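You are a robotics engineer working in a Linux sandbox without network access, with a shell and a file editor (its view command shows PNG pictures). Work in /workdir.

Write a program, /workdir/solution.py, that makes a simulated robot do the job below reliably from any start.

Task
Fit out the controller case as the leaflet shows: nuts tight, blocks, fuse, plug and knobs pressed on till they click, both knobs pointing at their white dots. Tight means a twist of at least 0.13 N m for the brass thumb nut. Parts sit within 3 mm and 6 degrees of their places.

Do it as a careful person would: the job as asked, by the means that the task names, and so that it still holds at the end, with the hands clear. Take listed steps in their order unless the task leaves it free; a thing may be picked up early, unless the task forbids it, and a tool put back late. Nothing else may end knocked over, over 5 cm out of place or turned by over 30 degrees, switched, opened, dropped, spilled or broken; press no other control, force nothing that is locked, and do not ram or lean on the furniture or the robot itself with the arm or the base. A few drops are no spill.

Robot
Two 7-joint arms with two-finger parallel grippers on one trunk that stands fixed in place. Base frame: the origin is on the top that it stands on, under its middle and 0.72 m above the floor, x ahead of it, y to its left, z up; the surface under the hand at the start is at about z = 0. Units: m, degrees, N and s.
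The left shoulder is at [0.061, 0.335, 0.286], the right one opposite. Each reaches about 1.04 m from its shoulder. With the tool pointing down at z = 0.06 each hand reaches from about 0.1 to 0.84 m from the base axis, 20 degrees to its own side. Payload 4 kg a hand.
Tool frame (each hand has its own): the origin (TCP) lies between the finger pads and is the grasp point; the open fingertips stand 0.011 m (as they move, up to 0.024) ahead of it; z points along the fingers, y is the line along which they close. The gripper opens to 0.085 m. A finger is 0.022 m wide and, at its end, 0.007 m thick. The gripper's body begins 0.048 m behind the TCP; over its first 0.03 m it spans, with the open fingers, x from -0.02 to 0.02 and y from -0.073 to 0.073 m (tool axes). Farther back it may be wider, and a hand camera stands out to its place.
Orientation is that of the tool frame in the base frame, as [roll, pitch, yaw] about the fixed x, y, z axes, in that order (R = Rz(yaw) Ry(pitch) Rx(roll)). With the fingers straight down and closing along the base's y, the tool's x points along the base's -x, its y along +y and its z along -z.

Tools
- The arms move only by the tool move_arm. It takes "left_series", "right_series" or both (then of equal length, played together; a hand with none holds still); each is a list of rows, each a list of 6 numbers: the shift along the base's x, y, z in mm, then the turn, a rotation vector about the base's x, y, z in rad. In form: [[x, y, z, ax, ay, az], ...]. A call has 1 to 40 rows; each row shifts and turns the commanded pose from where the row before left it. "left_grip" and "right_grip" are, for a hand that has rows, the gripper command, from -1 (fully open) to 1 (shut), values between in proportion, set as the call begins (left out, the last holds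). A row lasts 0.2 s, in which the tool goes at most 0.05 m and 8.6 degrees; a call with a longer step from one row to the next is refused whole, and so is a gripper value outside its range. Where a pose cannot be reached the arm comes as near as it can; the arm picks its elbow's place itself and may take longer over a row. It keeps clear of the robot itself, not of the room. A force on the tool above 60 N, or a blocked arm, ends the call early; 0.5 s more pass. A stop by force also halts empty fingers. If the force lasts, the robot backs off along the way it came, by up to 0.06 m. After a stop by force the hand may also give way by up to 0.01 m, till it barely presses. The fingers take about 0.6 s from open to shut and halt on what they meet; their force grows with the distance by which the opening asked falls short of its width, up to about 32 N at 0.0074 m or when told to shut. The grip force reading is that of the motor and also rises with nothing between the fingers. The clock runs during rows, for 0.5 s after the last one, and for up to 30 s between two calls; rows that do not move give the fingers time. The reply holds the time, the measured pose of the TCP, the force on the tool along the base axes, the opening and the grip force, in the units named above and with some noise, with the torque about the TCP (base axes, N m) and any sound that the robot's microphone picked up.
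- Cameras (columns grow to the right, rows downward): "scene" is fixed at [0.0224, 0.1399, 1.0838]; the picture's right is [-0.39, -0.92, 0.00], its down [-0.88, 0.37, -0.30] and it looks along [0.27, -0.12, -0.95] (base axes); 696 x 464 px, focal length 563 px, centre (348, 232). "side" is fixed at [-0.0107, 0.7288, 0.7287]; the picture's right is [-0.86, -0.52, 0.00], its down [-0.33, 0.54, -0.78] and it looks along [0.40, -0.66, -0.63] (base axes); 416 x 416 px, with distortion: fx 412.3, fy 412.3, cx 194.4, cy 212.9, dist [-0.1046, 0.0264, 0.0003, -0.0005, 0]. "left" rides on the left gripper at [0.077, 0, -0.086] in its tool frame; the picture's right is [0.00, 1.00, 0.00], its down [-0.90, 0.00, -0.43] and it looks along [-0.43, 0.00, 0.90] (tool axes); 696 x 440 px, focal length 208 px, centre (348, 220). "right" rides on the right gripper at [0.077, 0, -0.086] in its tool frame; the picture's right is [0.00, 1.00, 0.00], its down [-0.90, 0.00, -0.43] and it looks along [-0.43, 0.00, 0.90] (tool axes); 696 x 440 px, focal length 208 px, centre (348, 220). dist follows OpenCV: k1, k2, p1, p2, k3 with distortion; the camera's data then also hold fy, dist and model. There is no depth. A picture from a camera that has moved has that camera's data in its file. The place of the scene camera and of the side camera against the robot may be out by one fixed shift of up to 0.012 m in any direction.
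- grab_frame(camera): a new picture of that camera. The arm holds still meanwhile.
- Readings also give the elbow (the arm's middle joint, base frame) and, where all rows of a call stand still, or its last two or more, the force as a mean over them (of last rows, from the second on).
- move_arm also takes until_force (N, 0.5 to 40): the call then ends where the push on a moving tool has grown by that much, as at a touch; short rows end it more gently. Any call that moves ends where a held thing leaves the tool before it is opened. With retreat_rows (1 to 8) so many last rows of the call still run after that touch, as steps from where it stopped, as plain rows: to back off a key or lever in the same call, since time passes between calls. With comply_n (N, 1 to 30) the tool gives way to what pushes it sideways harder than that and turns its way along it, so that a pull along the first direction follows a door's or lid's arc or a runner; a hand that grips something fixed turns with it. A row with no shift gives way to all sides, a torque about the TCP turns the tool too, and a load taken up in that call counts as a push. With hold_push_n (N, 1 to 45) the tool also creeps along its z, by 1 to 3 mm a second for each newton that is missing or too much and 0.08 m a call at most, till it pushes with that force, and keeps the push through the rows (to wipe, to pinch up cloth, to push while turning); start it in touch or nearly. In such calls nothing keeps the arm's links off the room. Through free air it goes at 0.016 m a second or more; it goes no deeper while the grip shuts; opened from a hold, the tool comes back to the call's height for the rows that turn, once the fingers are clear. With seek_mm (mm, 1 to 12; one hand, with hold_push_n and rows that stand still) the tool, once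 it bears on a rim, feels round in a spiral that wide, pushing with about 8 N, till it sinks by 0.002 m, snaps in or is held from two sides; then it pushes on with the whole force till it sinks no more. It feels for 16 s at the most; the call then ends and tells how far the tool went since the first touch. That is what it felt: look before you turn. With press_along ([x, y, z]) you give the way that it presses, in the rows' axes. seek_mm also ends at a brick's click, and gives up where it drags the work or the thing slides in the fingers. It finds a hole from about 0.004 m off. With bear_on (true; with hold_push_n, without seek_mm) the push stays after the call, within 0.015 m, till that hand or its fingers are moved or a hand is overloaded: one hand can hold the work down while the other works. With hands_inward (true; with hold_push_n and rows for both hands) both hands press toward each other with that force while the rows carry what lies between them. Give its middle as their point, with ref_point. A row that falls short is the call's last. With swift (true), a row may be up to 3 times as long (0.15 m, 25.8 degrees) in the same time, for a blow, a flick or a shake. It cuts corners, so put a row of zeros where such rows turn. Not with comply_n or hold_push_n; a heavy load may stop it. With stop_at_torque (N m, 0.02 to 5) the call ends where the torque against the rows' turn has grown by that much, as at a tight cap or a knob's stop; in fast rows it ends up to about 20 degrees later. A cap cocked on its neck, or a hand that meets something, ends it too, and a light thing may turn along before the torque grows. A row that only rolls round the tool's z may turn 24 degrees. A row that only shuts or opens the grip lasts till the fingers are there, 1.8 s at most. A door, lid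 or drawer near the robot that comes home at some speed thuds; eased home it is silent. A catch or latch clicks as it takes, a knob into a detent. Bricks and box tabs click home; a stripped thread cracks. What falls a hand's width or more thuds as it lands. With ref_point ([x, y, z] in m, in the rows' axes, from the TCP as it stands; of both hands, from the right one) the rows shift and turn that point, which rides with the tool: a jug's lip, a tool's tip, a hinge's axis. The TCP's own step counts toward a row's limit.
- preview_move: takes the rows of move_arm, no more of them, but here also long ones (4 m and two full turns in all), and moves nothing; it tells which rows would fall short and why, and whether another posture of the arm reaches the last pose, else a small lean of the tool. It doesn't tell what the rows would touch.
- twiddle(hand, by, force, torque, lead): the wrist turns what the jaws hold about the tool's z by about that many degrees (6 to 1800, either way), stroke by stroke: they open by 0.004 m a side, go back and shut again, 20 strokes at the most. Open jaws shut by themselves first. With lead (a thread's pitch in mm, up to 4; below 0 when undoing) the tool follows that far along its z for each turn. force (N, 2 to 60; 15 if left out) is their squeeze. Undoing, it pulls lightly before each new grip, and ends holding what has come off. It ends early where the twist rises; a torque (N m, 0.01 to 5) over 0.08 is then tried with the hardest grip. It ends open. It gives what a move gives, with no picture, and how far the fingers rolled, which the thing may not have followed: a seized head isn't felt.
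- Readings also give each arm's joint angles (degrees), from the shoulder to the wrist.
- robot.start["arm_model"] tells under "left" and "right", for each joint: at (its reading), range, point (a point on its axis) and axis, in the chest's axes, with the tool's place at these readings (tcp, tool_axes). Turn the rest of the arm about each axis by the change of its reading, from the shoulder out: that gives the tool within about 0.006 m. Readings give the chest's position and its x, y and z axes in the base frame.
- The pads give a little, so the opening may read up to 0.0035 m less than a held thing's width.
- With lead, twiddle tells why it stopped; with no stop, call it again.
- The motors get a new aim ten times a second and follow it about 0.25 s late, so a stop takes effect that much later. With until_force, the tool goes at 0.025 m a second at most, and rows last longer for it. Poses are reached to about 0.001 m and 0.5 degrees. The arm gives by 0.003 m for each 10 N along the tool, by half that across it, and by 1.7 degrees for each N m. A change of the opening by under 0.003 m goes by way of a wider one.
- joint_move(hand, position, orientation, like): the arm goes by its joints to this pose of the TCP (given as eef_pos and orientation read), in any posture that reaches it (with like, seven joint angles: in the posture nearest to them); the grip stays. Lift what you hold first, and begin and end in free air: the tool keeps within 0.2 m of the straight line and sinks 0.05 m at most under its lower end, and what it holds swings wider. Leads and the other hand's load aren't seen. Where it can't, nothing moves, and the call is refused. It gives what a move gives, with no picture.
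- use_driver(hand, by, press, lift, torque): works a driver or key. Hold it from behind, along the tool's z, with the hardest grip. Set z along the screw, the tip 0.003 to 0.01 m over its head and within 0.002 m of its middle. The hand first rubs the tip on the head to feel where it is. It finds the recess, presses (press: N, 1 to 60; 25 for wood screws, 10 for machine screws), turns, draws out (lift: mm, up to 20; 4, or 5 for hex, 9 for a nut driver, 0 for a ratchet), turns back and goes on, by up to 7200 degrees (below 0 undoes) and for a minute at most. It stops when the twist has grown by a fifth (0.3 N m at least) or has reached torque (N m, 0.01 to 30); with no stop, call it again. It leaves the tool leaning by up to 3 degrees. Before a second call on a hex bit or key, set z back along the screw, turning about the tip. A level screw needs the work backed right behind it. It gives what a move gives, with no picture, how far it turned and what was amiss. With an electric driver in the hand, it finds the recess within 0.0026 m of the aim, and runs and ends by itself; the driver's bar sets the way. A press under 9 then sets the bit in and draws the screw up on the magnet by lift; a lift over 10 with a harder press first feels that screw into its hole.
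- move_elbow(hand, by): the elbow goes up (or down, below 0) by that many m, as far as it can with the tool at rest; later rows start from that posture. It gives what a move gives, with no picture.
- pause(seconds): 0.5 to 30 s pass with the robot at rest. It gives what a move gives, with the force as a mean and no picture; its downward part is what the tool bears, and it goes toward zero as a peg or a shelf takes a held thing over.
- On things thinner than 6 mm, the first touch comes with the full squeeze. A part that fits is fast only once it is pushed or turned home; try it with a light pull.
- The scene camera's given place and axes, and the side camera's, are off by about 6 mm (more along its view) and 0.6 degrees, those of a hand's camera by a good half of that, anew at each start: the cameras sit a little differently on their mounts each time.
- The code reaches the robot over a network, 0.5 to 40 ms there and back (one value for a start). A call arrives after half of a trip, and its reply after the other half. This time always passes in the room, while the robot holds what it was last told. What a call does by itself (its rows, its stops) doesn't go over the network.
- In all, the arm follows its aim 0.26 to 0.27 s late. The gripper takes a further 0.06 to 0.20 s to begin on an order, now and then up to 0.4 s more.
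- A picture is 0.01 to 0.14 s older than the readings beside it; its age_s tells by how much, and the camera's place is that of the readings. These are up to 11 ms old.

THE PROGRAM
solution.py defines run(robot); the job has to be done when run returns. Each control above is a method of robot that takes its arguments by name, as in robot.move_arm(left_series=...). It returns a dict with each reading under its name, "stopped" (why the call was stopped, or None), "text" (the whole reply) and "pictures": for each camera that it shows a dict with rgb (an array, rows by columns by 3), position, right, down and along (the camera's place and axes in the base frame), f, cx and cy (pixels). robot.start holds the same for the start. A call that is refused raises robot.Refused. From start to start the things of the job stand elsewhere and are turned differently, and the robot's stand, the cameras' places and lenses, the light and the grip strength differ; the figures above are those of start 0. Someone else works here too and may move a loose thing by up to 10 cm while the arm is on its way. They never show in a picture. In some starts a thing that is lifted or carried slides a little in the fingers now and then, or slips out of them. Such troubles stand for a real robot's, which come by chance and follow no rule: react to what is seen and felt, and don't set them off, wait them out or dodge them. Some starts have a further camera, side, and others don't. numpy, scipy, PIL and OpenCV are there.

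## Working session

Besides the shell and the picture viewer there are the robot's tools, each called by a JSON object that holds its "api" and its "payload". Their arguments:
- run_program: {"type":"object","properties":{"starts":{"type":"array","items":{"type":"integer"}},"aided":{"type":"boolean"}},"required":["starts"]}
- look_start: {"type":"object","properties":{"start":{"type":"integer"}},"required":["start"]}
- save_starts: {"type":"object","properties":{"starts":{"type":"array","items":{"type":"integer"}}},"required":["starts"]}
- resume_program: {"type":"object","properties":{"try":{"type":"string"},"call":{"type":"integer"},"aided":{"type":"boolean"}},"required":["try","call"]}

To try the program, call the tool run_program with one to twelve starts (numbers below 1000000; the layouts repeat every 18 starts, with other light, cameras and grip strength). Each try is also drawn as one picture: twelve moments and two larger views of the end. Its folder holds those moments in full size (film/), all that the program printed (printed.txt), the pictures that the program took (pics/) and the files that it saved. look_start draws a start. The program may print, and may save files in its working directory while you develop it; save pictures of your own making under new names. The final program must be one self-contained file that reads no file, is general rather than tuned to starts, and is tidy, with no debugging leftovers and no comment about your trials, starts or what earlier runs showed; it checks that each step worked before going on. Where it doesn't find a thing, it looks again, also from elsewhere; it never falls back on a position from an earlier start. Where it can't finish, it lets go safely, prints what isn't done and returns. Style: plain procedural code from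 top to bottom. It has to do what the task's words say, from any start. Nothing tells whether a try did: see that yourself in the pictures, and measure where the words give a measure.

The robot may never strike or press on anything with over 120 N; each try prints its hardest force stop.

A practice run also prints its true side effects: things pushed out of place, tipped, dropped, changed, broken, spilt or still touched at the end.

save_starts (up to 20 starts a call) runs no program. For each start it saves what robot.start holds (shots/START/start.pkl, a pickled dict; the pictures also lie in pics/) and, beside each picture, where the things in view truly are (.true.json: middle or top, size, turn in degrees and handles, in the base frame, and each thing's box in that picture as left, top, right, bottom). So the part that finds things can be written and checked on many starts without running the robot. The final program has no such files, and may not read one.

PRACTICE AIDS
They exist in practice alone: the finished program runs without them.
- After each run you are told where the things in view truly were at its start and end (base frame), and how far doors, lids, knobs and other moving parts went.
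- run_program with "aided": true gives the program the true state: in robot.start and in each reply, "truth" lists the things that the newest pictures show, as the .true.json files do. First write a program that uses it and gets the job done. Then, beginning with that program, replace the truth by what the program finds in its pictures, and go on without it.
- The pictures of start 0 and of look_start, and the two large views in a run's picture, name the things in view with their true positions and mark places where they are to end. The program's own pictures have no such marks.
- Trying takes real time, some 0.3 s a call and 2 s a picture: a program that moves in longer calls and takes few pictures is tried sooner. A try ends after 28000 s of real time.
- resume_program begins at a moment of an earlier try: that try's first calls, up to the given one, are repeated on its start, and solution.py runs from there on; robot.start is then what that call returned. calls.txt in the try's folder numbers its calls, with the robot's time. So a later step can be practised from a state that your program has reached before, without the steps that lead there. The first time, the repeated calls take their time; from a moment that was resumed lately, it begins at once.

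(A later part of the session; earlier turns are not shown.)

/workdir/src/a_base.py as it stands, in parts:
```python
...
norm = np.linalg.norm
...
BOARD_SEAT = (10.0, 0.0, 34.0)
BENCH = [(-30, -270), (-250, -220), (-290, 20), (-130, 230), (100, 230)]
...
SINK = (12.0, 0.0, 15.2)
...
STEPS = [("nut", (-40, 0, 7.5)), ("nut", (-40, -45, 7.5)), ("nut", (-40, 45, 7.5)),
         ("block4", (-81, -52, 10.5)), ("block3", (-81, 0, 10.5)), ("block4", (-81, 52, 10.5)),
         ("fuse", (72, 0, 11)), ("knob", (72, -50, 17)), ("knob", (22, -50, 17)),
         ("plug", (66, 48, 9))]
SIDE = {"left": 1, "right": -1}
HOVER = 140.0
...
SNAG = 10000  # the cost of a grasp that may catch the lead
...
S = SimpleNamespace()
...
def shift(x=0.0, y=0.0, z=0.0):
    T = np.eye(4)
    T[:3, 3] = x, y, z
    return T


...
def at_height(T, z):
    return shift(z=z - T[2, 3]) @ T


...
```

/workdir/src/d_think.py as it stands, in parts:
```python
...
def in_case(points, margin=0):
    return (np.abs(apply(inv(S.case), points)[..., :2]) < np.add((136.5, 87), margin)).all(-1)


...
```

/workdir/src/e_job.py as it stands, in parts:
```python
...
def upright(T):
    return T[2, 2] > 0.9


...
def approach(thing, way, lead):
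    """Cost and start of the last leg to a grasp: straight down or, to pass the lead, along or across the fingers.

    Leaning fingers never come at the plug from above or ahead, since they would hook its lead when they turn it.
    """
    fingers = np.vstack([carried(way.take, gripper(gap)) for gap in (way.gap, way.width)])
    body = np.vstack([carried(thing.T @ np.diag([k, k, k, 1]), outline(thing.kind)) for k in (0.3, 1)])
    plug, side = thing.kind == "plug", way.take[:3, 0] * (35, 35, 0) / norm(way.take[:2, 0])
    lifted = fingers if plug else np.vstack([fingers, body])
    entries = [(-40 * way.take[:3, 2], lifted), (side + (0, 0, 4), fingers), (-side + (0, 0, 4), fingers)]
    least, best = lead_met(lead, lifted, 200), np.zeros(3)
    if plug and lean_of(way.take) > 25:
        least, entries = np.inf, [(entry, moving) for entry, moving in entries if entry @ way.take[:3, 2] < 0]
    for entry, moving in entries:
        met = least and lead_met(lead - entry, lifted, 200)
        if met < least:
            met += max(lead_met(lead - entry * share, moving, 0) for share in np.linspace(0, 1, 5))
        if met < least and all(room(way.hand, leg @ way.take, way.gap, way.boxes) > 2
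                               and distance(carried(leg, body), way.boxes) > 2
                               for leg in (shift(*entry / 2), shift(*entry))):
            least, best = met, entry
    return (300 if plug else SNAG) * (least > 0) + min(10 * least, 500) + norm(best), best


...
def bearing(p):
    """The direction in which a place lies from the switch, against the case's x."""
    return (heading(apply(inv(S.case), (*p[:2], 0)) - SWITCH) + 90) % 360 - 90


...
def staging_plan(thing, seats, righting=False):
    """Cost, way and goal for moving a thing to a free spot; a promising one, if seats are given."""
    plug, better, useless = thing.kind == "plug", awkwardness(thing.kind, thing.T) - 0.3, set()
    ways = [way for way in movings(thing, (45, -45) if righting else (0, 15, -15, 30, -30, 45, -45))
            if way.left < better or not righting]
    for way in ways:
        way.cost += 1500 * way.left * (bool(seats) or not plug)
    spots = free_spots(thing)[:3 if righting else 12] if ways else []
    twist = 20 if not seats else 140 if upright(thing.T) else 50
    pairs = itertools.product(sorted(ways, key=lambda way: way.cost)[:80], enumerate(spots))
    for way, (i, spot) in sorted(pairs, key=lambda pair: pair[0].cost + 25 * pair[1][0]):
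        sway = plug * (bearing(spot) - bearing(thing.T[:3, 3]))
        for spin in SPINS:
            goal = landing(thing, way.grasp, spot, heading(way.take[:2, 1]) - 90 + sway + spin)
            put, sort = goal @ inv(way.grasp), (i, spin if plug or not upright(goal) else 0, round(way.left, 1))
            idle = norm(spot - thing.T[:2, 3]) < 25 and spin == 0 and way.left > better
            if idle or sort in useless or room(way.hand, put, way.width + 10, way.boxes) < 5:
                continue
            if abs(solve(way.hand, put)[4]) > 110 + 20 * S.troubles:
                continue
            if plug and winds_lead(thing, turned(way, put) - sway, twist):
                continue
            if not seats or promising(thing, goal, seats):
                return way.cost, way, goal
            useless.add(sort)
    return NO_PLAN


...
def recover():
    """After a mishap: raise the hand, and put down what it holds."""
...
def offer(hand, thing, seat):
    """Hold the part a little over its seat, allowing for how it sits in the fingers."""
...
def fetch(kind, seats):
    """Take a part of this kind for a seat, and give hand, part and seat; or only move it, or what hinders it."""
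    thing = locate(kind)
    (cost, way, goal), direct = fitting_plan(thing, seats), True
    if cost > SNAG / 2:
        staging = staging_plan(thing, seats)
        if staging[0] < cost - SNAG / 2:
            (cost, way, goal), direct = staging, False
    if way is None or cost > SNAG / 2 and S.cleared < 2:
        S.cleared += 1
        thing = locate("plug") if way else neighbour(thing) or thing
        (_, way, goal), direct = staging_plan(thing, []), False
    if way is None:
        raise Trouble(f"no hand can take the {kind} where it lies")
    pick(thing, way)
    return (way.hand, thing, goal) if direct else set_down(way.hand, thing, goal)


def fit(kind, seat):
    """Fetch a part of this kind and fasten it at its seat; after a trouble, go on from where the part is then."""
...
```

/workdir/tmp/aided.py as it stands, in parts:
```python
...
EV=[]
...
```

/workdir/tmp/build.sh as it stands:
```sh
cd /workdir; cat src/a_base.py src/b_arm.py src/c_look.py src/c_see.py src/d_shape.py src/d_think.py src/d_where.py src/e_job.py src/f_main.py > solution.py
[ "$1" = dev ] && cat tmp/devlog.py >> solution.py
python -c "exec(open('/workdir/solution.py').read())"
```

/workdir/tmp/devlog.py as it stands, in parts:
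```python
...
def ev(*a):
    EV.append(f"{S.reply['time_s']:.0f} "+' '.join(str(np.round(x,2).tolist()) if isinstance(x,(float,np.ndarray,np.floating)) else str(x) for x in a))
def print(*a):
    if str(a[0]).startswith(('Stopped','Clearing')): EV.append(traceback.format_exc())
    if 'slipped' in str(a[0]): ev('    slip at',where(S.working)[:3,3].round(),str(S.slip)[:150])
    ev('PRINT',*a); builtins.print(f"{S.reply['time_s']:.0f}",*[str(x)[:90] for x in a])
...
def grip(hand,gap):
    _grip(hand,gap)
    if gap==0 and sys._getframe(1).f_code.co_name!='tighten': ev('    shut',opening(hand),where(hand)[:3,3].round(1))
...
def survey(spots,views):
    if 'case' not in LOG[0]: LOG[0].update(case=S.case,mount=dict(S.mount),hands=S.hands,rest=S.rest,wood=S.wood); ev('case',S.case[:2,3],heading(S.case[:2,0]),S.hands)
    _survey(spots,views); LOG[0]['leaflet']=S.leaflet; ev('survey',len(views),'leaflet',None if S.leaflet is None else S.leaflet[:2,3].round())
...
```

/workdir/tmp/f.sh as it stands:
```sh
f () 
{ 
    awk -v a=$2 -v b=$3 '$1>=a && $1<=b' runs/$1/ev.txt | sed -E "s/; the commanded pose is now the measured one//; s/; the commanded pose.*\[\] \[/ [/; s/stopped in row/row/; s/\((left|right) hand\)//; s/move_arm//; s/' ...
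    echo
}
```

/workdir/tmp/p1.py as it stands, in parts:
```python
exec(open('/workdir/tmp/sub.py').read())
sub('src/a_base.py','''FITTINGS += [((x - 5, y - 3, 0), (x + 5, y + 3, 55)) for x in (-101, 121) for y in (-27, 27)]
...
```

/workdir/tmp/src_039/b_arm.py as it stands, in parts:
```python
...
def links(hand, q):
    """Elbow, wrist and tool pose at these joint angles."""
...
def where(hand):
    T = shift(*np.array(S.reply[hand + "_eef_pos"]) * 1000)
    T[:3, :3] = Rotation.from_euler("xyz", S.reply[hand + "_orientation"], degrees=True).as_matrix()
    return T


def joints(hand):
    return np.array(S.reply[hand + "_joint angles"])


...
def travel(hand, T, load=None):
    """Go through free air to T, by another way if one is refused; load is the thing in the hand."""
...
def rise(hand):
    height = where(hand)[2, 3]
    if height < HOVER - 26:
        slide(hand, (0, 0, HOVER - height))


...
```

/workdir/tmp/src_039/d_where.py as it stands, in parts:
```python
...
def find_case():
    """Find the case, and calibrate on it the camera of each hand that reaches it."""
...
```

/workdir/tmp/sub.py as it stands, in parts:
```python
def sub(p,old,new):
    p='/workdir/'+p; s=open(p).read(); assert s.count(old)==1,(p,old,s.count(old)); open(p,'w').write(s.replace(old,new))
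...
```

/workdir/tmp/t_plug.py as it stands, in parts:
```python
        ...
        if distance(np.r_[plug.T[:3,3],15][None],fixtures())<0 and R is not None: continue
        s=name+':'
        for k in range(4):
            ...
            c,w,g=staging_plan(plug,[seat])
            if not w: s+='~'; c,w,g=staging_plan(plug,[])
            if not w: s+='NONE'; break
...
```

```bash
cd /workdir; export OMP_NUM_THREADS=1 OPENBLAS_NUM_THREADS=1; python - <<'E'
exec(open('/workdir/tmp/sub.py').read())
sub('src/e_job.py',"Leaning fingers never come at the plug from above or ahead, since they would hook its lead when they turn it.","Leaning fingers come at the plug from behind; from above or ahead they would hook its lead when they turn it.")
E
cat > tmp/exp_plug.py <<'E'


# ---- dev experiment: drop the plug on its way, and fetch it again
def _run(robot):
    vars(S).update(robot=robot, reply=robot.start, clicked=False, working=None, held=None, case=None, leaflet=None,
                   things=[], fitted=[], empty=[], lead=np.zeros((0, 3)), wood={},
                   mount={name: np.eye(4) for name in (None, *SIDE)})
    S.aim = {hand: where(hand) for hand in SIDE}
    S.rest = {hand: joints(hand) for hand in SIDE}
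    survey(BENCH, find_case())
    board = S.case @ shift(*BOARD_SEAT)
    fit("board", board @ shift(*SINK))
    seat=board@shift(*STEPS[-1][1]); out=[]
    for trial in range(9):
        S.troubles, S.cleared, S.failed, taken = 0, 0, [], None
        ev('== trial',trial); open('ev.txt','w').write('\n'.join(EV))
        for n in range(10):
            try:
                recover()
                taken=fetch('plug',[seat])
                if taken:
                    hand,thing,goal=taken
                    q0=joints(hand); offer(hand,thing,goal); break
            except Trouble as t:
                ev('PRINT',t); S.troubles+=1; taken=None
            except Failure as t:
                ev('PRINT',t); break
        out.append(n+1 if taken else 'X')
        if not taken or S.reply['time_s']>1050: break
        rise(hand); q1=joints(hand); u=np.random.uniform(0.25,1)
        q=q1+u*(q0-q1); T=links(hand,q)[2]
        try: travel(hand,at_height(T,max(T[2,3],HOVER)),thing)
        except Trouble as t: ev('PRINT',t)
        thing.T, S.held = at_height(where(hand) @ thing.grasp, 10), None
        ev('DROP',thing.T[:2,3].round(),in_case(thing.T[:3,3])); grip(hand,40)
    builtins.print('rounds',out)
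E
sh tmp/build.sh dev; (python tmp/t_plug.py 1 0 7 8 9 1 > tmp/o1.txt 2>&1 &  python tmp/t_plan.py 0 1 7 8 9 11 15 > tmp/o2.txt 2>&1; wait); cat tmp/o1.txt tmp/o2.txt
```

```text
0 0:r0/0  U:r0/0  B:[l45 a-0.0 d124]r0/0  B:[r0 a0.6 d10][r45 a-0.0 d0]r0/0  C:[r45 a-0.0 d37]r0/0  D:[r45 a0.7 d74][r45 a0.0 d41]r0/0  D:[l0 a1.0 d45][l45 a0.0 d106]r0/0  E:[r0 a2.0 d44][r45 a0.7 d144][r45 a-0.0 d0]r0/0 93
7 0:[l45 a-0.0 d125]r0/0  U:r0/0  B:[l45 a-0.0 d170]r0/0  B:[l45 a-0.0 d114]r0/0  C:[r0 a0.6 d34][r45 a0.0 d41]r0/0  D:[l45 a-0.0 d1]r0/0  D:[r45 a0.0 d44]r0/0  E:[r45 a1.0 d47][l45 a-0.0 d132]r0/0 43
8 0:[r15 a-0.0 d166][r30 a-0.0 d43]r0/0  U:r0/0  B:[r15 a0.6 d48][r0 a0.6 d43][r45 a-0.0 d0]r0/0  B:[r0 a0.6 d35][r45 a-0.0 d0]r0/0  C:~NONE  D:[r45 a-0.0 d41]r0/0  D:~[r15 a1.0 d40]~[r0 a1.0 d43]~[r0 a1.0 d42]~[r0 a1.0 d42]  E:[r45 a1.0 d42][r45 a0.0 d0]r0/0 250
9 0:[l15 a-0.0 d44]l0/0  U:l0/0  B:[r45 a-0.0 d7]l0/0  B:[l0 a0.6 d9][l0 a0.6 d0][l0 a0.6 d0][l0 a0.6 d0]  C:[l45 a-0.0 d8]l0/0  D:[l45 a-0.0 d0]l0/0  D:[r45 a-0.0 d10]l0/0  E:[r45 a0.7 d0][r45 a-0.0 d0]l0/0 46
1 0:r0/0  U:r0/0  B:[r0 a0.7 d1][r45 a-0.0 d41]r0/0  B:[r45 a0.0 d62]r0/0  C:[r45 a-0.0 d45]r0/0  D:[r45 a-0.0 d8]r0/0  D:[r0 a1.0 d7][r45 a-0.0 d40]r0/0  E:[r45 a0.7 d47][r45 a-0.0 d3]r0/0 18
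0 [6, 6] [11111] PARK r0 b90 r196 aside12 1 | bo:r0/0 nu:r0/0 nu:l0/0 nu:r0/0 bl:r0/0 [r15 334,191,1.0] bl:r0/0 bl:r0/0 fu:l15/15 kn:r0/0 kn:l0/0 pl:r0/0g10 13
1 [6] [11111] PARK r0 b35 r245 aside52 1 | bo:r15/15 nu:r0/0 nu:r0/0 [r30 596,-265,1.0] nu:r0/0 bl:r0/0g12 bl:r0/0 bl:r0/0 [r45 865,-562,1.0] fu!2:r30/30 [r0 611,-251,1.0] kn:r15/15 [r45 611,-251,1.0] kn:r0/0 pl:r0/0g10 16
7 [6, 6] [11111] PARK r0 b45 r219 aside38 0 | bo:r15/15 nu:r0/0 nu:r0/0 [r15 374,191,1.0] nu:r0/0 bl:r30/30g12 bl:r0/0 bl:r0/0g7 fu:r0/0 kn:l0/0 kn:l15/15 [l45 399,242,1.0] pl:r0/0g10 21
8 [6, 6] [11011] PARK r0 b85 r171 aside101 1 | bo:l0/0 nu:r0/0 nu:r0/0 nu:r0/0 bl:r0/0 bl:r0/0 bl:r0/0 fu:r30/30 kn:r0/0 kn:l0/0 [r0 191,232,1.0] pl:r0/0g10 13
9 [4, 6] [11111] PARK r15 b30 r196 aside58 1 | bo:r0/0 nu:r0/0 nu:r0/0 nu:r0/0 bl:r0/0 bl:r15/15 bl:l15/15 [r45 314,-469,1.0] fu:r0/0 kn:r0/0 kn:r0/0 [r15 449,-152,1.0] pl:r0/0g10 12
11 [6, 6] [11011] PARK r15 b35 r181 aside72 1 | bo:l0/0 nu:r0/0 nu:r0/0 [l45 354,211,1.0] nu:r0/0 bl:r0/0 bl:r0/0 bl:r0/0 fu:l0/0 kn:r0/0 kn:r0/0 pl:r15/15g10 16
15 [6, 6] [11111] PARK r0 b75 r264 aside6 1 | bo:r15/15 nu:r0/0 nu:r0/0 nu:r0/0 [r15 384,-59,1.0] bl:l0/0 bl:l0/0 bl:r0/0 fu:r0/0 kn:r0/0 kn:r0/0 pl:r0/0g10 13
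```

```bash
cd /workdir; export OMP_NUM_THREADS=1 OPENBLAS_NUM_THREADS=1; python - <<'E'
exec(open('/workdir/tmp/sub.py').read())
sub('src/e_job.py',"    return (300 if plug else SNAG) * (least > 0) + min(10 * least, 500) + norm(best), best","    return (300 if plug and least < np.inf else SNAG) * (least > 0) + min(10 * least, 300) + norm(best), best")
sub('src/e_job.py',"way.cost += 1500 * way.left","way.cost += 2000 * way.left")
sub('src/e_job.py','''    twist = 20 if not seats else 140 if upright(thing.T) else 50
''','')
sub('src/e_job.py','''        sway = plug * (bearing(spot) - bearing(thing.T[:3, 3]))
''','''        sway = plug * (bearing(spot) - bearing(thing.T[:3, 3]))
        twist = 50 if way.left < better else 140 if seats else 20
''')
sub('src/e_job.py',"        S.cleared += 1\n","        S.cleared, S.troubles = S.cleared + 1, S.troubles + 1\n")
sub('tmp/t_plug.py',"if not w: s+='~';","if not w: s+='~'; S.troubles+=1;")
sub('tmp/t_plug.py',"s=name+':'","s=name+':'; S.troubles=0")
E
sh tmp/build.sh dev; (python tmp/t_plug.py 1 9 0 1 > tmp/o1.txt 2>&1 &  python tmp/t_plug.py 2 7 8  > tmp/o2.txt 2>&1; wait); cat tmp/o1.txt tmp/o2.txt
```

```text
9 0:[l15 a-0.0 d44]l0/0  U:l0/0  B:[l45 a-0.0 d1]l0/0  B:[r45 a-0.0 d10]l0/0  C:[r45 a-0.0 d4]l0/0  D:[l45 a-0.0 d4]l0/0  D:[r45 a0.0 d8]l0/0  E:[r45 a0.7 d4][r45 a-0.0 d0]l0/0 28
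0 0:r0/0  U:r0/0  B:[l45 a-0.0 d170]r0/0  B:[l45 a0.0 d104]r0/0  C:[r0 a0.7 d7][l45 a0.0 d41]r0/0  D:[l45 a-0.0 d1]r0/0  D:[r45 a0.0 d44]r0/0  E:[l0 a2.0 d45][r45 a1.0 d43][l45 a-0.0 d157]r0/0 76
1 0:r0/0  U:r0/0  B:[r0 a0.6 d7][r45 a-0.0 d0]r0/0  B:[r45 a-0.0 d111]r0/0  C:[r45 a-0.0 d7]r0/0  D:[r45 a0.7 d84][r45 a0.0 d0]r0/0  D:[r45 a0.7 d40][r45 a-0.0 d0]r0/0  E:[r45 a0.7 d42][r45 a-0.0 d0]r0/0 24
7 0:[l45 a-0.0 d125]r0/0  U:r0/0  B:[r45 a-0.0 d7]r0/0  B:[l45 a-0.0 d114]r0/0  C:[l0 a0.6 d43][r45 a-0.0 d35]r0/0  D:[l45 a-0.0 d107]r0/0  D:[r0 a1.0 d0][r45 a-0.0 d0]r0/0  E:[r45 a0.7 d36][r45 a-0.0 d45]r0/0 78
8 0:[r15 a-0.0 d166][r30 a-0.0 d43]r0/0  U:[r30 a-0.0 d79]r15/15  B:[r0 a0.6 d46][r45 a-0.0 d43]r0/0  B:[r30 a0.6 d25][r45 a-0.0 d40][r15 a-0.0 d43]r15/15  C:[r0 a0.7 d4][r45 a-0.0 d0]r0/0  D:[l45 a-0.0 d171]r0/0  D:[r30 a1.0 d138][r45 a0.0 d2]r0/0  E:~[r0 a2.0 d37][r0 a2.0 d82][r45 a0.7 d43][r45 a0.0 d2] 198
```

```bash
cd /workdir; sh tmp/build.sh dev; cat tmp/exp_plug.py >> solution.py; python -c "exec(open('/workdir/solution.py').read())"
```

```text
(no output)
```

{"api": "run_program", "payload": {"starts": [7,25,43,26,18,22,30,27,20], "aided": true}}

```text
start 7: the program ran to its end; ended at 1060 s after 612 calls; force stops 0; side effects: kit plug is still touched; picture: runs/040_start7/film.png
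truly, at the start (base frame, m): circuit board middle [0.226, -0.376, 0.018], turned -11.0 degrees; brass thumb nut middle [0.311, 0.347, 0.008], turned -123.0 degrees; brass thumb nut middle [0.35, 0.303, 0.008], turned 74.0 degrees; brass thumb nut middle [0.344, 0.189, 0.008], turned -148.0 degrees; four-way terminal block middle [0.249, 0.152, 0.011], turned 8.0 degrees; three-way terminal block middle [0.268, 0.232, 0.011], turned -46.0 degrees; four-way terminal block middle [0.429, 0.138, 0.011], turned 139.0 degrees; pointer knob middle [0.547, 0.226, 0.01], turned 26.0 degrees; pointer knob middle [0.608, 0.247, 0.01], turned -159.0 degrees; cube fuse middle [0.44, -0.251, 0.011], turned 132.0 degrees; switch plug middle [0.456, 0.183, 0.007], turned 9.0 degrees; orange switch lead middle [0.354, 0.149, 0.042]; controller leaflet middle [0.677, -0.008, 0.133], turned -88.0 degrees; folded orange t-shirt middle [0.399, 0.548, 0.029], turned -89.0 degrees; folded orange t-shirt middle [0.406, 0.551, 0.009], turned -91.0 degrees
truly, at the end (base frame, m): circuit board middle [0.405, 0.01, 0.049], turned -90.0 degrees; brass thumb nut middle [0.311, 0.347, 0.008], turned -123.0 degrees; brass thumb nut middle [0.35, 0.303, 0.008], turned 74.0 degrees; brass thumb nut middle [0.344, 0.189, 0.008], turned -150.0 degrees; four-way terminal block middle [0.25, 0.155, 0.011], turned 4.0 degrees; three-way terminal block middle [0.268, 0.232, 0.011], turned -46.0 degrees; four-way terminal block middle [0.429, 0.138, 0.011], turned 140.0 degrees; pointer knob middle [0.547, 0.226, 0.01], turned 26.0 degrees; pointer knob middle [0.608, 0.247, 0.01], turned -159.0 degrees; cube fuse middle [0.44, -0.251, 0.011], turned 132.0 degrees; switch plug middle [0.472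, 0.058, 0.058], turned -90.0 degrees; orange switch lead middle [0.377, 0.097, 0.073]; controller leaflet middle [0.677, -0.008, 0.133], turned -88.0 degrees
107 board: the board isn't where it was
rounds [6, 2, 1, 2, 3, 1, 3]
wall 1515 MB 366

start 25: the program ran to its end; ended at 1279 s after 712 calls; force stops 0; side effects: kit plug is still touched; picture: runs/040_start25/film.png
truly, at the start (base frame, m): circuit board middle [0.226, -0.376, 0.018], turned -11.0 degrees; brass thumb nut middle [0.311, 0.347, 0.008], turned -123.0 degrees; brass thumb nut middle [0.35, 0.303, 0.008], turned 74.0 degrees; brass thumb nut middle [0.344, 0.189, 0.008], turned -148.0 degrees; four-way terminal block middle [0.249, 0.152, 0.011], turned 8.0 degrees; three-way terminal block middle [0.268, 0.232, 0.011], turned -46.0 degrees; four-way terminal block middle [0.429, 0.138, 0.011], turned 139.0 degrees; pointer knob middle [0.547, 0.226, 0.01], turned 26.0 degrees; pointer knob middle [0.608, 0.247, 0.01], turned -159.0 degrees; cube fuse middle [0.44, -0.251, 0.011], turned 132.0 degrees; switch plug middle [0.456, 0.183, 0.007], turned 9.0 degrees; folded orange t-shirt middle [0.399, 0.548, 0.029], turned -89.0 degrees; orange switch lead middle [0.354, 0.149, 0.042]; folded orange t-shirt middle [0.406, 0.551, 0.009], turned -91.0 degrees; controller leaflet middle [0.677, -0.008, 0.133], turned -88.0 degrees
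truly, at the end (base frame, m): circuit board middle [0.405, 0.01, 0.049], turned -90.0 degrees; brass thumb nut middle [0.311, 0.347, 0.008], turned -123.0 degrees; brass thumb nut middle [0.35, 0.303, 0.008], turned 74.0 degrees; brass thumb nut middle [0.344, 0.189, 0.008], turned -148.0 degrees; four-way terminal block middle [0.248, 0.15, 0.011], turned 5.0 degrees; three-way terminal block middle [0.268, 0.232, 0.011], turned -46.0 degrees; four-way terminal block middle [0.429, 0.138, 0.011], turned 140.0 degrees; pointer knob middle [0.547, 0.226, 0.01], turned 26.0 degrees; pointer knob middle [0.608, 0.247, 0.01], turned -159.0 degrees; cube fuse middle [0.44, -0.251, 0.011], turned 132.0 degrees; switch plug middle [0.472, 0.058, 0.058], turned -90.0 degrees; orange switch lead middle [0.372, 0.091, 0.069]; controller leaflet middle [0.677, -0.008, 0.133], turned -88.0 degrees
truly, parts that move: second ball valve lever turns from 90 (shut) to 0 (open) degrees: -0 at the start, -0 to -0 on the way, -0 at the end
rounds [2, 1, 1, 1, 2, 6, 6]
wall 1847 MB 369

start 43: the program ran to its end; ended at 891 s after 556 calls; force stops 0; side effects: none; picture: runs/040_start43/film.png
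truly, at the start (base frame, m): circuit board middle [0.226, -0.376, 0.018], turned -11.0 degrees; brass thumb nut middle [0.311, 0.347, 0.008], turned -123.0 degrees; brass thumb nut middle [0.35, 0.303, 0.008], turned 74.0 degrees; brass thumb nut middle [0.344, 0.189, 0.008], turned -148.0 degrees; four-way terminal block middle [0.249, 0.152, 0.011], turned 8.0 degrees; three-way terminal block middle [0.268, 0.232, 0.011], turned -46.0 degrees; four-way terminal block middle [0.429, 0.138, 0.011], turned 139.0 degrees; pointer knob middle [0.547, 0.226, 0.01], turned 26.0 degrees; pointer knob middle [0.608, 0.247, 0.01], turned -159.0 degrees; cube fuse middle [0.44, -0.251, 0.011], turned 132.0 degrees; switch plug middle [0.456, 0.183, 0.007], turned 9.0 degrees; orange switch lead middle [0.354, 0.149, 0.042]; folded orange t-shirt middle [0.399, 0.548, 0.029], turned -89.0 degrees; controller leaflet middle [0.677, -0.008, 0.133], turned -88.0 degrees; folded orange t-shirt middle [0.406, 0.551, 0.009], turned -91.0 degrees
truly, at the end (base frame, m): circuit board middle [0.405, 0.01, 0.049], turned -90.0 degrees; brass thumb nut middle [0.311, 0.347, 0.008], turned -123.0 degrees; brass thumb nut middle [0.35, 0.303, 0.008], turned 74.0 degrees; brass thumb nut middle [0.344, 0.189, 0.008], turned -148.0 degrees; four-way terminal block middle [0.249, 0.152, 0.011], turned 8.0 degrees; three-way terminal block middle [0.268, 0.231, 0.011], turned -48.0 degrees; four-way terminal block middle [0.429, 0.138, 0.011], turned 139.0 degrees; pointer knob middle [0.547, 0.226, 0.01], turned 26.0 degrees; pointer knob middle [0.608, 0.247, 0.01], turned -159.0 degrees; cube fuse middle [0.44, -0.251, 0.011], turned 132.0 degrees; switch plug middle [0.434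, 0.213, 0.009], turned -11.0 degrees; orange switch lead middle [0.352, 0.139, 0.033]; folded orange t-shirt middle [0.399, 0.548, 0.029], turned -89.0 degrees; controller leaflet middle [0.677, -0.008, 0.133], turned -88.0 degrees; folded orange t-shirt middle [0.406, 0.551, 0.009], turned -91.0 degrees
rounds [4, 1, 1, 2, 1, 1, 1, 1, 1]
wall 1248 MB 386

start 26: the program ran to its end; ended at 1207 s after 616 calls; force stops 0; side effects: kit plug is still touched; picture: runs/040_start26/film.png
truly, at the start (base frame, m): circuit board middle [0.291, -0.234, 0.018], turned -141.0 degrees; brass thumb nut middle [0.076, 0.187, 0.008], turned 179.0 degrees; brass thumb nut middle [0.388, 0.255, 0.008], turned -34.0 degrees; brass thumb nut middle [0.422, 0.184, 0.008], turned 94.0 degrees; four-way terminal block middle [0.079, 0.105, 0.011], turned 135.0 degrees; three-way terminal block middle [0.343, 0.212, 0.011], turned -105.0 degrees; four-way terminal block middle [0.297, 0.22, 0.011], turned -174.0 degrees; pointer knob middle [0.356, 0.144, 0.01], turned 175.0 degrees; pointer knob middle [0.452, 0.308, 0.01], turned -159.0 degrees; cube fuse middle [0.149, -0.403, 0.011], turned 177.0 degrees; switch plug middle [0.016, 0.111, 0.012], turned -159.0 degrees; controller leaflet middle [0.575, -0.006, 0.133], turned -92.0 degrees; folded orange t-shirt middle [0.298, 0.548, 0.029], turned -89.0 degrees; folded orange t-shirt middle [0.305, 0.551, 0.009], turned -91.0 degrees; orange switch lead middle [0.12, 0.122, 0.043]
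truly, at the end (base frame, m): circuit board middle [0.305, 0.01, 0.049], turned -90.0 degrees; brass thumb nut middle [0.076, 0.187, 0.008], turned 179.0 degrees; brass thumb nut middle [0.388, 0.255, 0.008], turned -34.0 degrees; brass thumb nut middle [0.422, 0.184, 0.008], turned 94.0 degrees; four-way terminal block middle [0.079, 0.105, 0.011], turned 135.0 degrees; three-way terminal block middle [0.343, 0.212, 0.011], turned -105.0 degrees; four-way terminal block middle [0.297, 0.22, 0.011], turned -174.0 degrees; pointer knob middle [0.356, 0.144, 0.01], turned 175.0 degrees; pointer knob middle [0.452, 0.308, 0.01], turned -159.0 degrees; cube fuse middle [0.149, -0.403, 0.011], turned 177.0 degrees; switch plug middle [0.37, 0.058, 0.06], turned -91.0 degrees; orange switch lead middle [0.276, 0.103, 0.084]; controller leaflet middle [0.575, -0.006, 0.133], turned -92.0 degrees
rounds [8]
wall 1736 MB 353

start 18: the program ran to its end; ended at 718 s after 462 calls; force stops 0; side effects: none; picture: runs/040_start18/film.png
truly, at the start (base frame, m): circuit board middle [0.431, -0.301, 0.018], turned -85.0 degrees; brass thumb nut middle [0.282, 0.323, 0.008], turned -88.0 degrees; brass thumb nut middle [0.379, 0.336, 0.008], turned 110.0 degrees; brass thumb nut middle [0.326, 0.183, 0.008], turned 108.0 degrees; four-way terminal block middle [0.216, 0.226, 0.011], turned -41.0 degrees; three-way terminal block middle [0.381, 0.137, 0.011], turned -152.0 degrees; four-way terminal block middle [0.265, 0.173, 0.011], turned -29.0 degrees; pointer knob middle [0.431, 0.144, 0.01], turned -65.0 degrees; pointer knob middle [0.433, 0.318, 0.01], turned -153.0 degrees; cube fuse middle [0.064, -0.058, 0.011], turned 6.0 degrees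; switch plug middle [0.393, 0.214, 0.009], turned 40.0 degrees; orange switch lead middle [0.335, 0.132, 0.03]; folded orange t-shirt middle [0.398, 0.548, 0.029], turned -89.0 degrees; folded orange t-shirt middle [0.405, 0.551, 0.009], turned -91.0 degrees; controller leaflet middle [0.679, 0.01, 0.133], turned -90.0 degrees
truly, at the end (base frame, m): circuit board middle [0.405, 0.01, 0.049], turned -90.0 degrees; brass thumb nut middle [0.282, 0.323, 0.008], turned -88.0 degrees; brass thumb nut middle [0.379, 0.336, 0.008], turned 110.0 degrees; brass thumb nut middle [0.326, 0.183, 0.008], turned 108.0 degrees; four-way terminal block middle [0.216, 0.226, 0.011], turned -41.0 degrees; three-way terminal block middle [0.381, 0.137, 0.011], turned -153.0 degrees; four-way terminal block middle [0.265, 0.173, 0.011], turned -29.0 degrees; pointer knob middle [0.426, 0.145, 0.01], turned -56.0 degrees; pointer knob middle [0.433, 0.318, 0.01], turned -153.0 degrees; cube fuse middle [0.064, -0.058, 0.011], turned 6.0 degrees; switch plug middle [0.457, 0.08, 0.042], turned -35.0 degrees; orange switch lead middle [0.355, 0.097, 0.062]; controller leaflet middle [0.679, 0.01, 0.133], turned -90.0 degrees; folded orange t-shirt middle [0.398, 0.548, 0.029], turned -89.0 degrees; folded orange t-shirt middle [0.405, 0.551, 0.009], turned -91.0 degrees
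110 board: the board slipped out of the fingers
rounds [1, 1, 1, 1, 1, 1, 1, 'X']
wall 1043 MB 366

start 22: the program ran to its end; ended at 875 s after 444 calls; force stops 1, the hardest at 117 N; side effects: none; picture: runs/040_start22/film.png
truly, at the start (base frame, m): circuit board middle [0.381, -0.238, 0.018], turned 161.0 degrees; brass thumb nut middle [0.289, 0.21, 0.008], turned -54.0 degrees; brass thumb nut middle [0.305, 0.351, 0.008], turned -38.0 degrees; brass thumb nut middle [0.28, 0.304, 0.008], turned 165.0 degrees; four-way terminal block middle [0.184, 0.31, 0.011], turned -136.0 degrees; three-way terminal block middle [0.364, 0.233, 0.011], turned 12.0 degrees; four-way terminal block middle [0.525, 0.191, 0.011], turned -110.0 degrees; pointer knob middle [0.6, 0.282, 0.01], turned -129.0 degrees; pointer knob middle [0.518, 0.248, 0.01], turned 111.0 degrees; cube fuse middle [0.154, -0.143, 0.011], turned 147.0 degrees; switch plug middle [0.462, 0.15, 0.009], turned 100.0 degrees; orange switch lead middle [0.381, 0.128, 0.046]; folded orange t-shirt middle [0.398, 0.548, 0.029], turned -89.0 degrees; folded orange t-shirt middle [0.405, 0.551, 0.009], turned -91.0 degrees; controller leaflet middle [0.679, 0.01, 0.133], turned -90.0 degrees
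truly, at the end (base frame, m): circuit board middle [0.405, 0.011, 0.049], turned -90.0 degrees; brass thumb nut middle [0.335, 0.19, 0.008], turned -52.0 degrees; brass thumb nut middle [0.305, 0.351, 0.008], turned -38.0 degrees; brass thumb nut middle [0.28, 0.304, 0.008], turned 165.0 degrees; four-way terminal block middle [0.184, 0.31, 0.011], turned -136.0 degrees; three-way terminal block middle [0.364, 0.233, 0.011], turned 12.0 degrees; four-way terminal block middle [0.525, 0.191, 0.011], turned -110.0 degrees; pointer knob middle [0.6, 0.282, 0.01], turned -129.0 degrees; pointer knob middle [0.518, 0.248, 0.01], turned 111.0 degrees; switch plug middle [0.219, 0.272, 0.012], turned 180.0 degrees; orange switch lead middle [0.248, 0.174, 0.042]; folded orange t-shirt middle [0.398, 0.548, 0.029], turned -89.0 degrees; folded orange t-shirt middle [0.405, 0.551, 0.009], turned -91.0 degrees
rounds [3, 'X']
wall 1603 MB 384

start 30: the program ran to its end; ended at 1158 s after 652 calls; force stops 0; side effects: kit plug is still touched; picture: runs/040_start30/film.png
truly, at the start (base frame, m): circuit board middle [0.401, -0.288, 0.018], turned -171.0 degrees; brass thumb nut middle [0.155, 0.218, 0.008], turned -40.0 degrees; brass thumb nut middle [0.454, 0.292, 0.008], turned 141.0 degrees; brass thumb nut middle [0.345, 0.342, 0.008], turned 118.0 degrees; four-way terminal block middle [0.214, 0.238, 0.011], turned -84.0 degrees; three-way terminal block middle [0.259, 0.229, 0.011], turned -87.0 degrees; four-way terminal block middle [0.478, 0.209, 0.011], turned -67.0 degrees; pointer knob middle [0.401, 0.284, 0.01], turned -97.0 degrees; pointer knob middle [0.397, 0.331, 0.01], turned 130.0 degrees; cube fuse middle [0.283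, -0.287, 0.011], turned 178.0 degrees; switch plug middle [0.466, 0.137, 0.009], turned 55.0 degrees; orange switch lead middle [0.377, 0.101, 0.038]; folded orange t-shirt middle [0.399, 0.548, 0.029], turned -89.0 degrees; folded orange t-shirt middle [0.406, 0.551, 0.009], turned -91.0 degrees; controller leaflet middle [0.655, 0.064, 0.133], turned -91.0 degrees
truly, at the end (base frame, m): circuit board middle [0.405, 0.01, 0.049], turned -90.0 degrees; brass thumb nut middle [0.155, 0.218, 0.008], turned -40.0 degrees; brass thumb nut middle [0.454, 0.292, 0.008], turned 141.0 degrees; brass thumb nut middle [0.345, 0.342, 0.008], turned 118.0 degrees; four-way terminal block middle [0.214, 0.238, 0.011], turned -84.0 degrees; three-way terminal block middle [0.259, 0.229, 0.011], turned -87.0 degrees; four-way terminal block middle [0.478, 0.209, 0.011], turned -67.0 degrees; pointer knob middle [0.401, 0.284, 0.01], turned -97.0 degrees; pointer knob middle [0.397, 0.331, 0.01], turned 130.0 degrees; cube fuse middle [0.283, -0.287, 0.011], turned 178.0 degrees; switch plug middle [0.47, 0.058, 0.056], turned -89.0 degrees; orange switch lead middle [0.37, 0.098, 0.065]; controller leaflet middle [0.655, 0.064, 0.133], turned -91.0 degrees; folded orange t-shirt middle [0.399, 0.548, 0.029], turned -89.0 degrees; folded orange t-shirt middle [0.406, 0.551, 0.009], turned -91.0 degrees
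rounds [2, 1, 1, 2, 2, 3, 1, 4]
wall 1665 MB 378

start 27: the program ran to its end; ended at 767 s after 479 calls; force stops 0; side effects: none; picture: runs/040_start27/film.png
truly, at the start (base frame, m): circuit board middle [0.395, -0.533, 0.018], turned -65.0 degrees; brass thumb nut middle [0.255, -0.109, 0.008], turned 158.0 degrees; brass thumb nut middle [0.216, -0.038, 0.008], turned -136.0 degrees; brass thumb nut middle [0.361, 0.021, 0.008], turned 71.0 degrees; four-way terminal block middle [0.113, -0.234, 0.011], turned 34.0 degrees; three-way terminal block middle [0.248, -0.178, 0.011], turned 118.0 degrees; four-way terminal block middle [0.412, -0.088, 0.011], turned 5.0 degrees; pointer knob middle [0.503, -0.118, 0.01], turned -53.0 degrees; pointer knob middle [0.566, -0.034, 0.01], turned -126.0 degrees; cube fuse middle [0.219, -0.373, 0.011], turned -160.0 degrees; switch plug middle [0.484, -0.179, 0.009], turned -92.0 degrees; controller leaflet middle [0.664, -0.336, 0.133], turned -93.0 degrees; orange switch lead middle [0.354, -0.187, 0.029]
truly, at the end (base frame, m): circuit board middle [0.405, -0.29, 0.049], turned -90.0 degrees; brass thumb nut middle [0.255, -0.109, 0.008], turned 158.0 degrees; brass thumb nut middle [0.216, -0.038, 0.008], turned -136.0 degrees; brass thumb nut middle [0.361, 0.021, 0.008], turned 71.0 degrees; four-way terminal block middle [0.113, -0.234, 0.011], turned 34.0 degrees; three-way terminal block middle [0.248, -0.178, 0.011], turned 118.0 degrees; four-way terminal block middle [0.412, -0.088, 0.011], turned 5.0 degrees; pointer knob middle [0.503, -0.118, 0.01], turned -53.0 degrees; pointer knob middle [0.566, -0.034, 0.01], turned -126.0 degrees; cube fuse middle [0.219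, -0.373, 0.011], turned -160.0 degrees; switch plug middle [0.46, -0.2, 0.088], turned -102.0 degrees; orange switch lead middle [0.353, -0.196, 0.046]; folded orange t-shirt middle [0.399, 0.248, 0.029], turned -89.0 degrees; folded orange t-shirt middle [0.406, 0.251, 0.009], turned -91.0 degrees
truly, parts that move: ball valve lever turns from 90 (shut) to 0 (open) degrees: -0 at the start, -0 to -0 on the way, -0 at the end; second ball valve lever turns from 90 (shut) to 0 (open) degrees: -0 at the start, -0 to -0 on the way, -0 at the end
rounds [3, 'X']
wall 975 MB 379

start 20: the program ran to its end; ended at 848 s after 532 calls; force stops 0; side effects: none; picture: runs/040_start20/film.png
truly, at the start (base frame, m): circuit board middle [0.339, -0.224, 0.018], turned -61.0 degrees; brass thumb nut middle [0.312, 0.337, 0.008], turned 61.0 degrees; brass thumb nut middle [0.452, 0.353, 0.008], turned -62.0 degrees; brass thumb nut middle [0.485, 0.218, 0.008], turned 92.0 degrees; four-way terminal block middle [0.284, 0.245, 0.011], turned 78.0 degrees; three-way terminal block middle [0.428, 0.297, 0.011], turned 24.0 degrees; four-way terminal block middle [0.375, 0.214, 0.011], turned -126.0 degrees; pointer knob middle [0.474, 0.264, 0.01], turned -73.0 degrees; pointer knob middle [0.552, 0.279, 0.01], turned -83.0 degrees; cube fuse middle [0.107, -0.027, 0.011], turned 69.0 degrees; switch plug middle [0.491, 0.162, 0.009], turned -6.0 degrees; orange switch lead middle [0.377, 0.11, 0.038]; controller leaflet middle [0.679, 0.01, 0.133], turned -90.0 degrees; folded orange t-shirt middle [0.398, 0.548, 0.029], turned -89.0 degrees; folded orange t-shirt middle [0.405, 0.551, 0.009], turned -91.0 degrees
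truly, at the end (base frame, m): circuit board middle [0.405, 0.01, 0.049], turned -90.0 degrees; brass thumb nut middle [0.312, 0.337, 0.008], turned 61.0 degrees; brass thumb nut middle [0.452, 0.353, 0.008], turned -62.0 degrees; brass thumb nut middle [0.485, 0.218, 0.008], turned 92.0 degrees; four-way terminal block middle [0.284, 0.245, 0.011], turned 78.0 degrees; three-way terminal block middle [0.428, 0.297, 0.011], turned 24.0 degrees; four-way terminal block middle [0.375, 0.214, 0.011], turned -126.0 degrees; pointer knob middle [0.474, 0.264, 0.01], turned -73.0 degrees; pointer knob middle [0.552, 0.279, 0.01], turned -83.0 degrees; cube fuse middle [0.107, -0.027, 0.011], turned 69.0 degrees; switch plug middle [0.494, 0.038, 0.044], turned -75.0 degrees; orange switch lead middle [0.377, 0.084, 0.072]; folded orange t-shirt middle [0.398, 0.548, 0.029], turned -89.0 degrees; folded orange t-shirt middle [0.405, 0.551, 0.009], turned -91.0 degrees
truly, parts that move: second ball valve lever turns from 90 (shut) to 0 (open) degrees: -0 at the start, -0 to -0 on the way, -0 at the end
rounds [1, 2, 1, 'X']
wall 1116 MB 375
```

```bash
cd /workdir; source tmp/f.sh; f 040_start22 130 900 | grep -v "plan inf" | cut -c1-175 | sed 's/ | others: \[\]//' | head -90
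```

```text
135 height_seen #25 0.41 board[417, 10, 50] y-0 t0 q1.75 (err [0.0, -0.7, 0.6] -0 tilt 0) off [0.1, 0.1, 0.4]
135 == trial 0
144 inspect plug [464.0, 151.0, 9.0] #26+3 -> plug[462, 150, 9] y-169 t0 q1.40 (err [0.2, -0.1, 0.0] 1 tilt 0)
144 staging plug (425, right, 0, [432.0, 197.0, 9.0], 1.0, -153)
144 pick plug right lean 0 cost 425 w13 g33 across 11 [14.0, 0.0, 22.0] e [0.0, 0.0, 0.0]
155 confirm #29 right lean 0 plug[462, 150, 9] y-170 t0 q1.62 (err [0.0, -0.4, 0.0] -0 tilt 0) moved [-0.2, -0.3, 0.0] 
159 shut 12.9 [464.3, 135.7, 30.8]
167 {until_force: 3} -> row 8 : the force on the tool changed [] [438.4, 184.2, 30.8] F [0.1, -0.9, 0.2] gap 12.9
179 inspect plug [432.0, 197.0, 9.0] #30+3 -> plug[432, 197, 9] y-154 t0 q1.40 (err [0.0, -0.0, 0.0] 0 tilt 0)
179 pick plug right lean 0 cost 539 w21 g31 across -64 [4.0, 0.0, 22.0] e [31.0, 16.0, 4.0]
193 confirm #33 right lean 0 plug[432, 197, 9] y-154 t0 q1.23 (err [-0.2, 0.1, 0.0] -0 tilt 0) moved [-0.2, 0.1, 0.0] 
200 shut 27.5 [428.8, 195.9, 31.7]
201 PRINT the fingers didnt close on the plug alone
211 inspect plug [432.0, 197.0, 9.0] #34+3 -> plug[424, 190, 9] y-169 t0 q1.25 (err [-0.0, 0.3, 0.0] 0 tilt 0)
211 pick plug right lean 0 cost 522 w21 g31 across -79 [4.0, 0.0, 22.0] e [0.0, 0.0, 40.0]
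221 confirm #37 right lean 0 plug[424, 191, 9] y-170 t0 q1.12 (err [0.1, 0.6, 0.0] -1 tilt 0) moved [0.1, 0.3, 0.0] 
226 shut 21.1 [420.2, 190.1, 30.4]
243 check_hold #38 right lean 0 plug[470, 58, 70] y-0 t1 q0.73 (err [-0.6, -0.1, -0.2] 1 tilt 1) moved [0.2, -0.0, -1.4] pitch -1.3 believed err [-0.1, -0.0, -1.1] 1 tilt
250 DROP [458.0, 116.0] False
251 == trial 1
259 inspect plug [458.0, 116.0, 10.0] #39+3 -> None
275 inspect plug [146.0, -146.0, 9.0] #42+3 -> None
289 inspect plug [524.0, 253.0, 9.0] #45+3 -> None | others: [plug[450, 121, 14] y-37 t135 q0.69 (err [-0.4, -0.1, -0.2] -180 tilt 133)]
302 inspect plug [450.0, 121.0, 14.0] #48+3 -> plug[449, 121, 14] y-36 t135 q0.88 (err [-0.5, 0.1, -0.2] -179 tilt 133)
302 staging plug None
302 staging plug (773, left, 30, [235.0, 227.0, 11.0], 0.0, -120)
302 pick plug left lean 30 cost 773 w13 g33 across 144 [11.1, 0.0, 23.7] e [12.0, 16.0, 35.0]
344 confirm #51 left lean 30 plug[450, 122, 14] y-37 t135 q1.01 (err [-0.3, 0.9, -0.2] -180 tilt 133) moved [0.2, 0.8, 0.0] 
350 shut 13.4 [462.8, 138.0, 28.5]
366 {until_force: 3} -> row 3 : the force on the tool changed [] [231.8, 229.5, 46.9] F [0.3, -0.2, -0.2] gap 13.1
377 inspect plug [235.0, 227.0, 22.0] #52+3 -> plug[242, 219, 9] y93 t180 q1.13 (err [0.3, -0.2, 0.0] -180 tilt 180)
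377 staging plug None
418 inspect nut [289.0, 210.0, 8.0] #55+3 -> nut[289, 210, 8] y-3 t0 q1.41 (err [0.1, 0.2, -0.5] 0 tilt 0)
418 staging nut (5, right, 0, [335.0, 190.0, 8.0], 1.0, -3)
418 pick nut right lean 0 cost 5 w18 g38 across -60 [0.0, 0.0, 20.5] e [0.0, 0.0, 0.0]
433 confirm #58 right lean 0 nut[289, 210, 8] y-6 t0 q1.57 (err [-0.2, 0.2, -0.5] 0 tilt 0) moved [-0.3, 0.0, 0.0] 
438 shut 18.0 [288.7, 210.5, 27.6]
445 {until_force: 3} -> row 8 : the force on the tool changed [] [335.1, 189.9, 27.4] F [0.1, 0.1, -0.5] gap 18.0
459 inspect plug [242.0, 219.0, 9.0] #59+3 -> plug[242, 219, 9] y93 t180 q1.33 (err [-0.1, 0.1, 0.0] -180 tilt 180)
459 staging plug None
459 staging plug (345, right, 15, [235.0, 227.0, 9.0], -1.0, -25)
459 pick plug right lean 15 cost 345 w13 g33 across -72 [-12.2, 0.0, 23.5] e [10.0, 3.0, 39.0]
496 confirm #62 right lean 15 plug[242, 219, 9] y94 t180 q1.21 (err [0.0, -0.0, 0.0] -179 tilt 180) moved [0.1, -0.2, 0.0] 
501 shut 13.6 [258.5, 225.8, 27.9]
512 {until_force: 3} -> row 8 : the force on the tool changed [] [241.7, 242.7, 27.8] F [0.5, -0.5, 0.4] gap 13.6
525 inspect plug [234.0, 227.0, 9.0] #63+3 -> plug[242, 219, 9] y120 t180 q1.42 (err [-0.1, 0.0, 0.0] 179 tilt 180)
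525 staging plug (2862, right, 45, [426.0, 216.0, 11.0], -0.0, -92)
525 pick plug right lean 45 cost 2862 w13 g33 across 120 [-4.5, 0.0, 30.3] e [-24.0, -14.0, 28.0]
543 confirm #66 right lean 45 plug[243, 220, 9] y122 t180 q0.79 (err [1.4, 1.1, 0.0] -179 tilt 180) moved [1.5, 1.0, 0.0] 
549 shut 13.7 [222.1, 207.0, 28.6]
565 {until_force: 3} -> row 4 : the force on the tool changed [] [431.5, 199.5, 48.0] F [-6.0, -4.4, 1.8] gap 13.1
581 inspect plug [413.0, 208.0, 24.0] #67+3 -> plug[399, 190, 17] y-23 t14 q0.68 (err [-1.3, -0.6, 5.0] 177 tilt 90)
581 pick plug right lean 15 cost 808 w21 g31 across -114 [-1.6, 0.0, 24.6] e [32.0, -14.0, 4.0]
596 confirm #70 right lean 15 plug[397, 193, 17] y-27 t14 q0.39 (err [-3.4, 1.5, 5.0] 173 tilt 90) moved [-2.1, 2.2, 0.0] 
605 shut 1.6 [403.0, 189.3, 40.9]
606 PRINT the fingers didnt close on the plug alone
615 inspect plug [397.0, 193.0, 17.0] #71+3 -> plug[381, 180, 7] y-169 t90 q0.94 (err [0.1, 0.5, -0.5] -0 tilt 90)
615 staging plug (1759, right, 15, [249.0, 230.0, 6.0], 0.0, -116)
615 pick plug right lean 15 cost 1759 w21 g41 across -79 [-2.0, 0.0, 22.3] e [34.0, 7.0, 4.0]
640 confirm #74 right lean 15 plug[380, 180, 7] y-169 t90 q0.84 (err [-0.7, 0.8, -0.5] -0 tilt 90) moved [-0.8, 0.3, 0.0] 
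647 {right_grip: 1.0} -> row 1 : the force on the tool passed [] [376.4, 181.0, 37.7] F [1.5, 0.2, 5.7] gap 2.0
647 shut 2.0 [376.4, 181.0, 37.7]
648 PRINT the fingers didnt close on the plug alone
660 inspect plug [380.0, 180.0, 7.0] #75+3 -> plug[391, 192, 7] y-108 t90 q0.90 (err [0.3, 0.4, -0.5] 0 tilt 90)
660 staging plug (1747, right, 15, [249.0, 230.0, 6.0], -0.0, -10)
660 pick plug right lean 15 cost 1747 w18 g38 across -108 [2.0, 0.0, 22.3] e [33.0, -11.0, 4.0]
688 confirm #78 right lean 15 plug[391, 193, 7] y-109 t90 q0.96 (err [0.3, 1.0, -0.5] -1 tilt 90) moved [-0.1, 0.6, 0.0] 
695 shut 17.9 [395.1, 192.0, 27.8]
708 {until_force: 3} -> row 8 : the force on the tool changed [] [249.9, 233.6, 27.9] F [-0.3, -2.0, 0.4] gap 17.9
721 inspect plug [249.0, 230.0, 7.0] #79+3 -> plug[249, 231, 7] y-11 t90 q1.04 (err [-0.0, -0.0, -0.5] 1 tilt 90)
721 staging plug (876, right, 45, [249.0, 230.0, 9.0], 1.0, 34)
721 pick plug right lean 45 cost 876 w21 g41 across 79 [-1.5, 0.0, 27.8] e [28.0, -5.0, 28.0]
740 confirm #82 right lean 45 plug[249, 231, 7] y-10 t90 q0.91 (err [0.2, -0.1, -0.5] 2 tilt 90) moved [0.2, -0.1, 0.0] 
746 shut 2.2 [267.6, 227.4, 27.8]
747 PRINT the fingers didnt close on the plug alone
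758 inspect plug [249.0, 231.0, 7.0] #83+3 -> plug[282, 232, 12] y-160 t160 q1.29 (err [-0.4, -0.4, 0.5] 179 tilt 160)
758 staging plug (2371, right, 45, [438.0, 202.0, 10.0], -0.0, -28)
758 pick plug right lean 45 cost 2371 w21 g41 across 110 [-1.0, 0.0, 22.5] e [-27.0, -10.0, 28.0]
796 confirm #86 right lean 45 plug[281, 231, 12] y-157 t160 q1.15 (err [-1.0, -0.8, 0.5] -178 tilt 160) moved [-0.6, -0.4, 0.0] 
802 shut 21.2 [267.1, 224.0, 27.5]
817 {until_force: 3} -> row 4 : the force on the tool changed [] [450.7, 195.5, 37.2] F [0.5, -1.3, 1.1] gap 20.6
830 inspect plug [438.0, 202.0, 21.0] #87+3 -> plug[407, 212, 14] y134 t143 q1.48 (err [-0.6, 0.0, -0.4] -180 tilt 141)
830 staging plug (2793, right, 15, [222.0, 274.0, 11.0], 0.0, 59)
830 pick plug right lean 15 cost 2793 w13 g33 across -46 [13.4, 0.0, 19.1] e [-7.0, -7.0, 39.0]
854 confirm #90 right lean 15 plug[407, 212, 14] y134 t143 q1.68 (err [-1.0, 0.1, -0.4] 180 tilt 141) moved [-0.4, 0.1, 0.0] 
859 shut 13.2 [393.9, 199.1, 28.5]
871 {until_force: 3} -> row 7 : the force on the tool changed [] [222.6, 273.8, 37.3] F [0.7, -0.9, 0.6] gap 13.1
```

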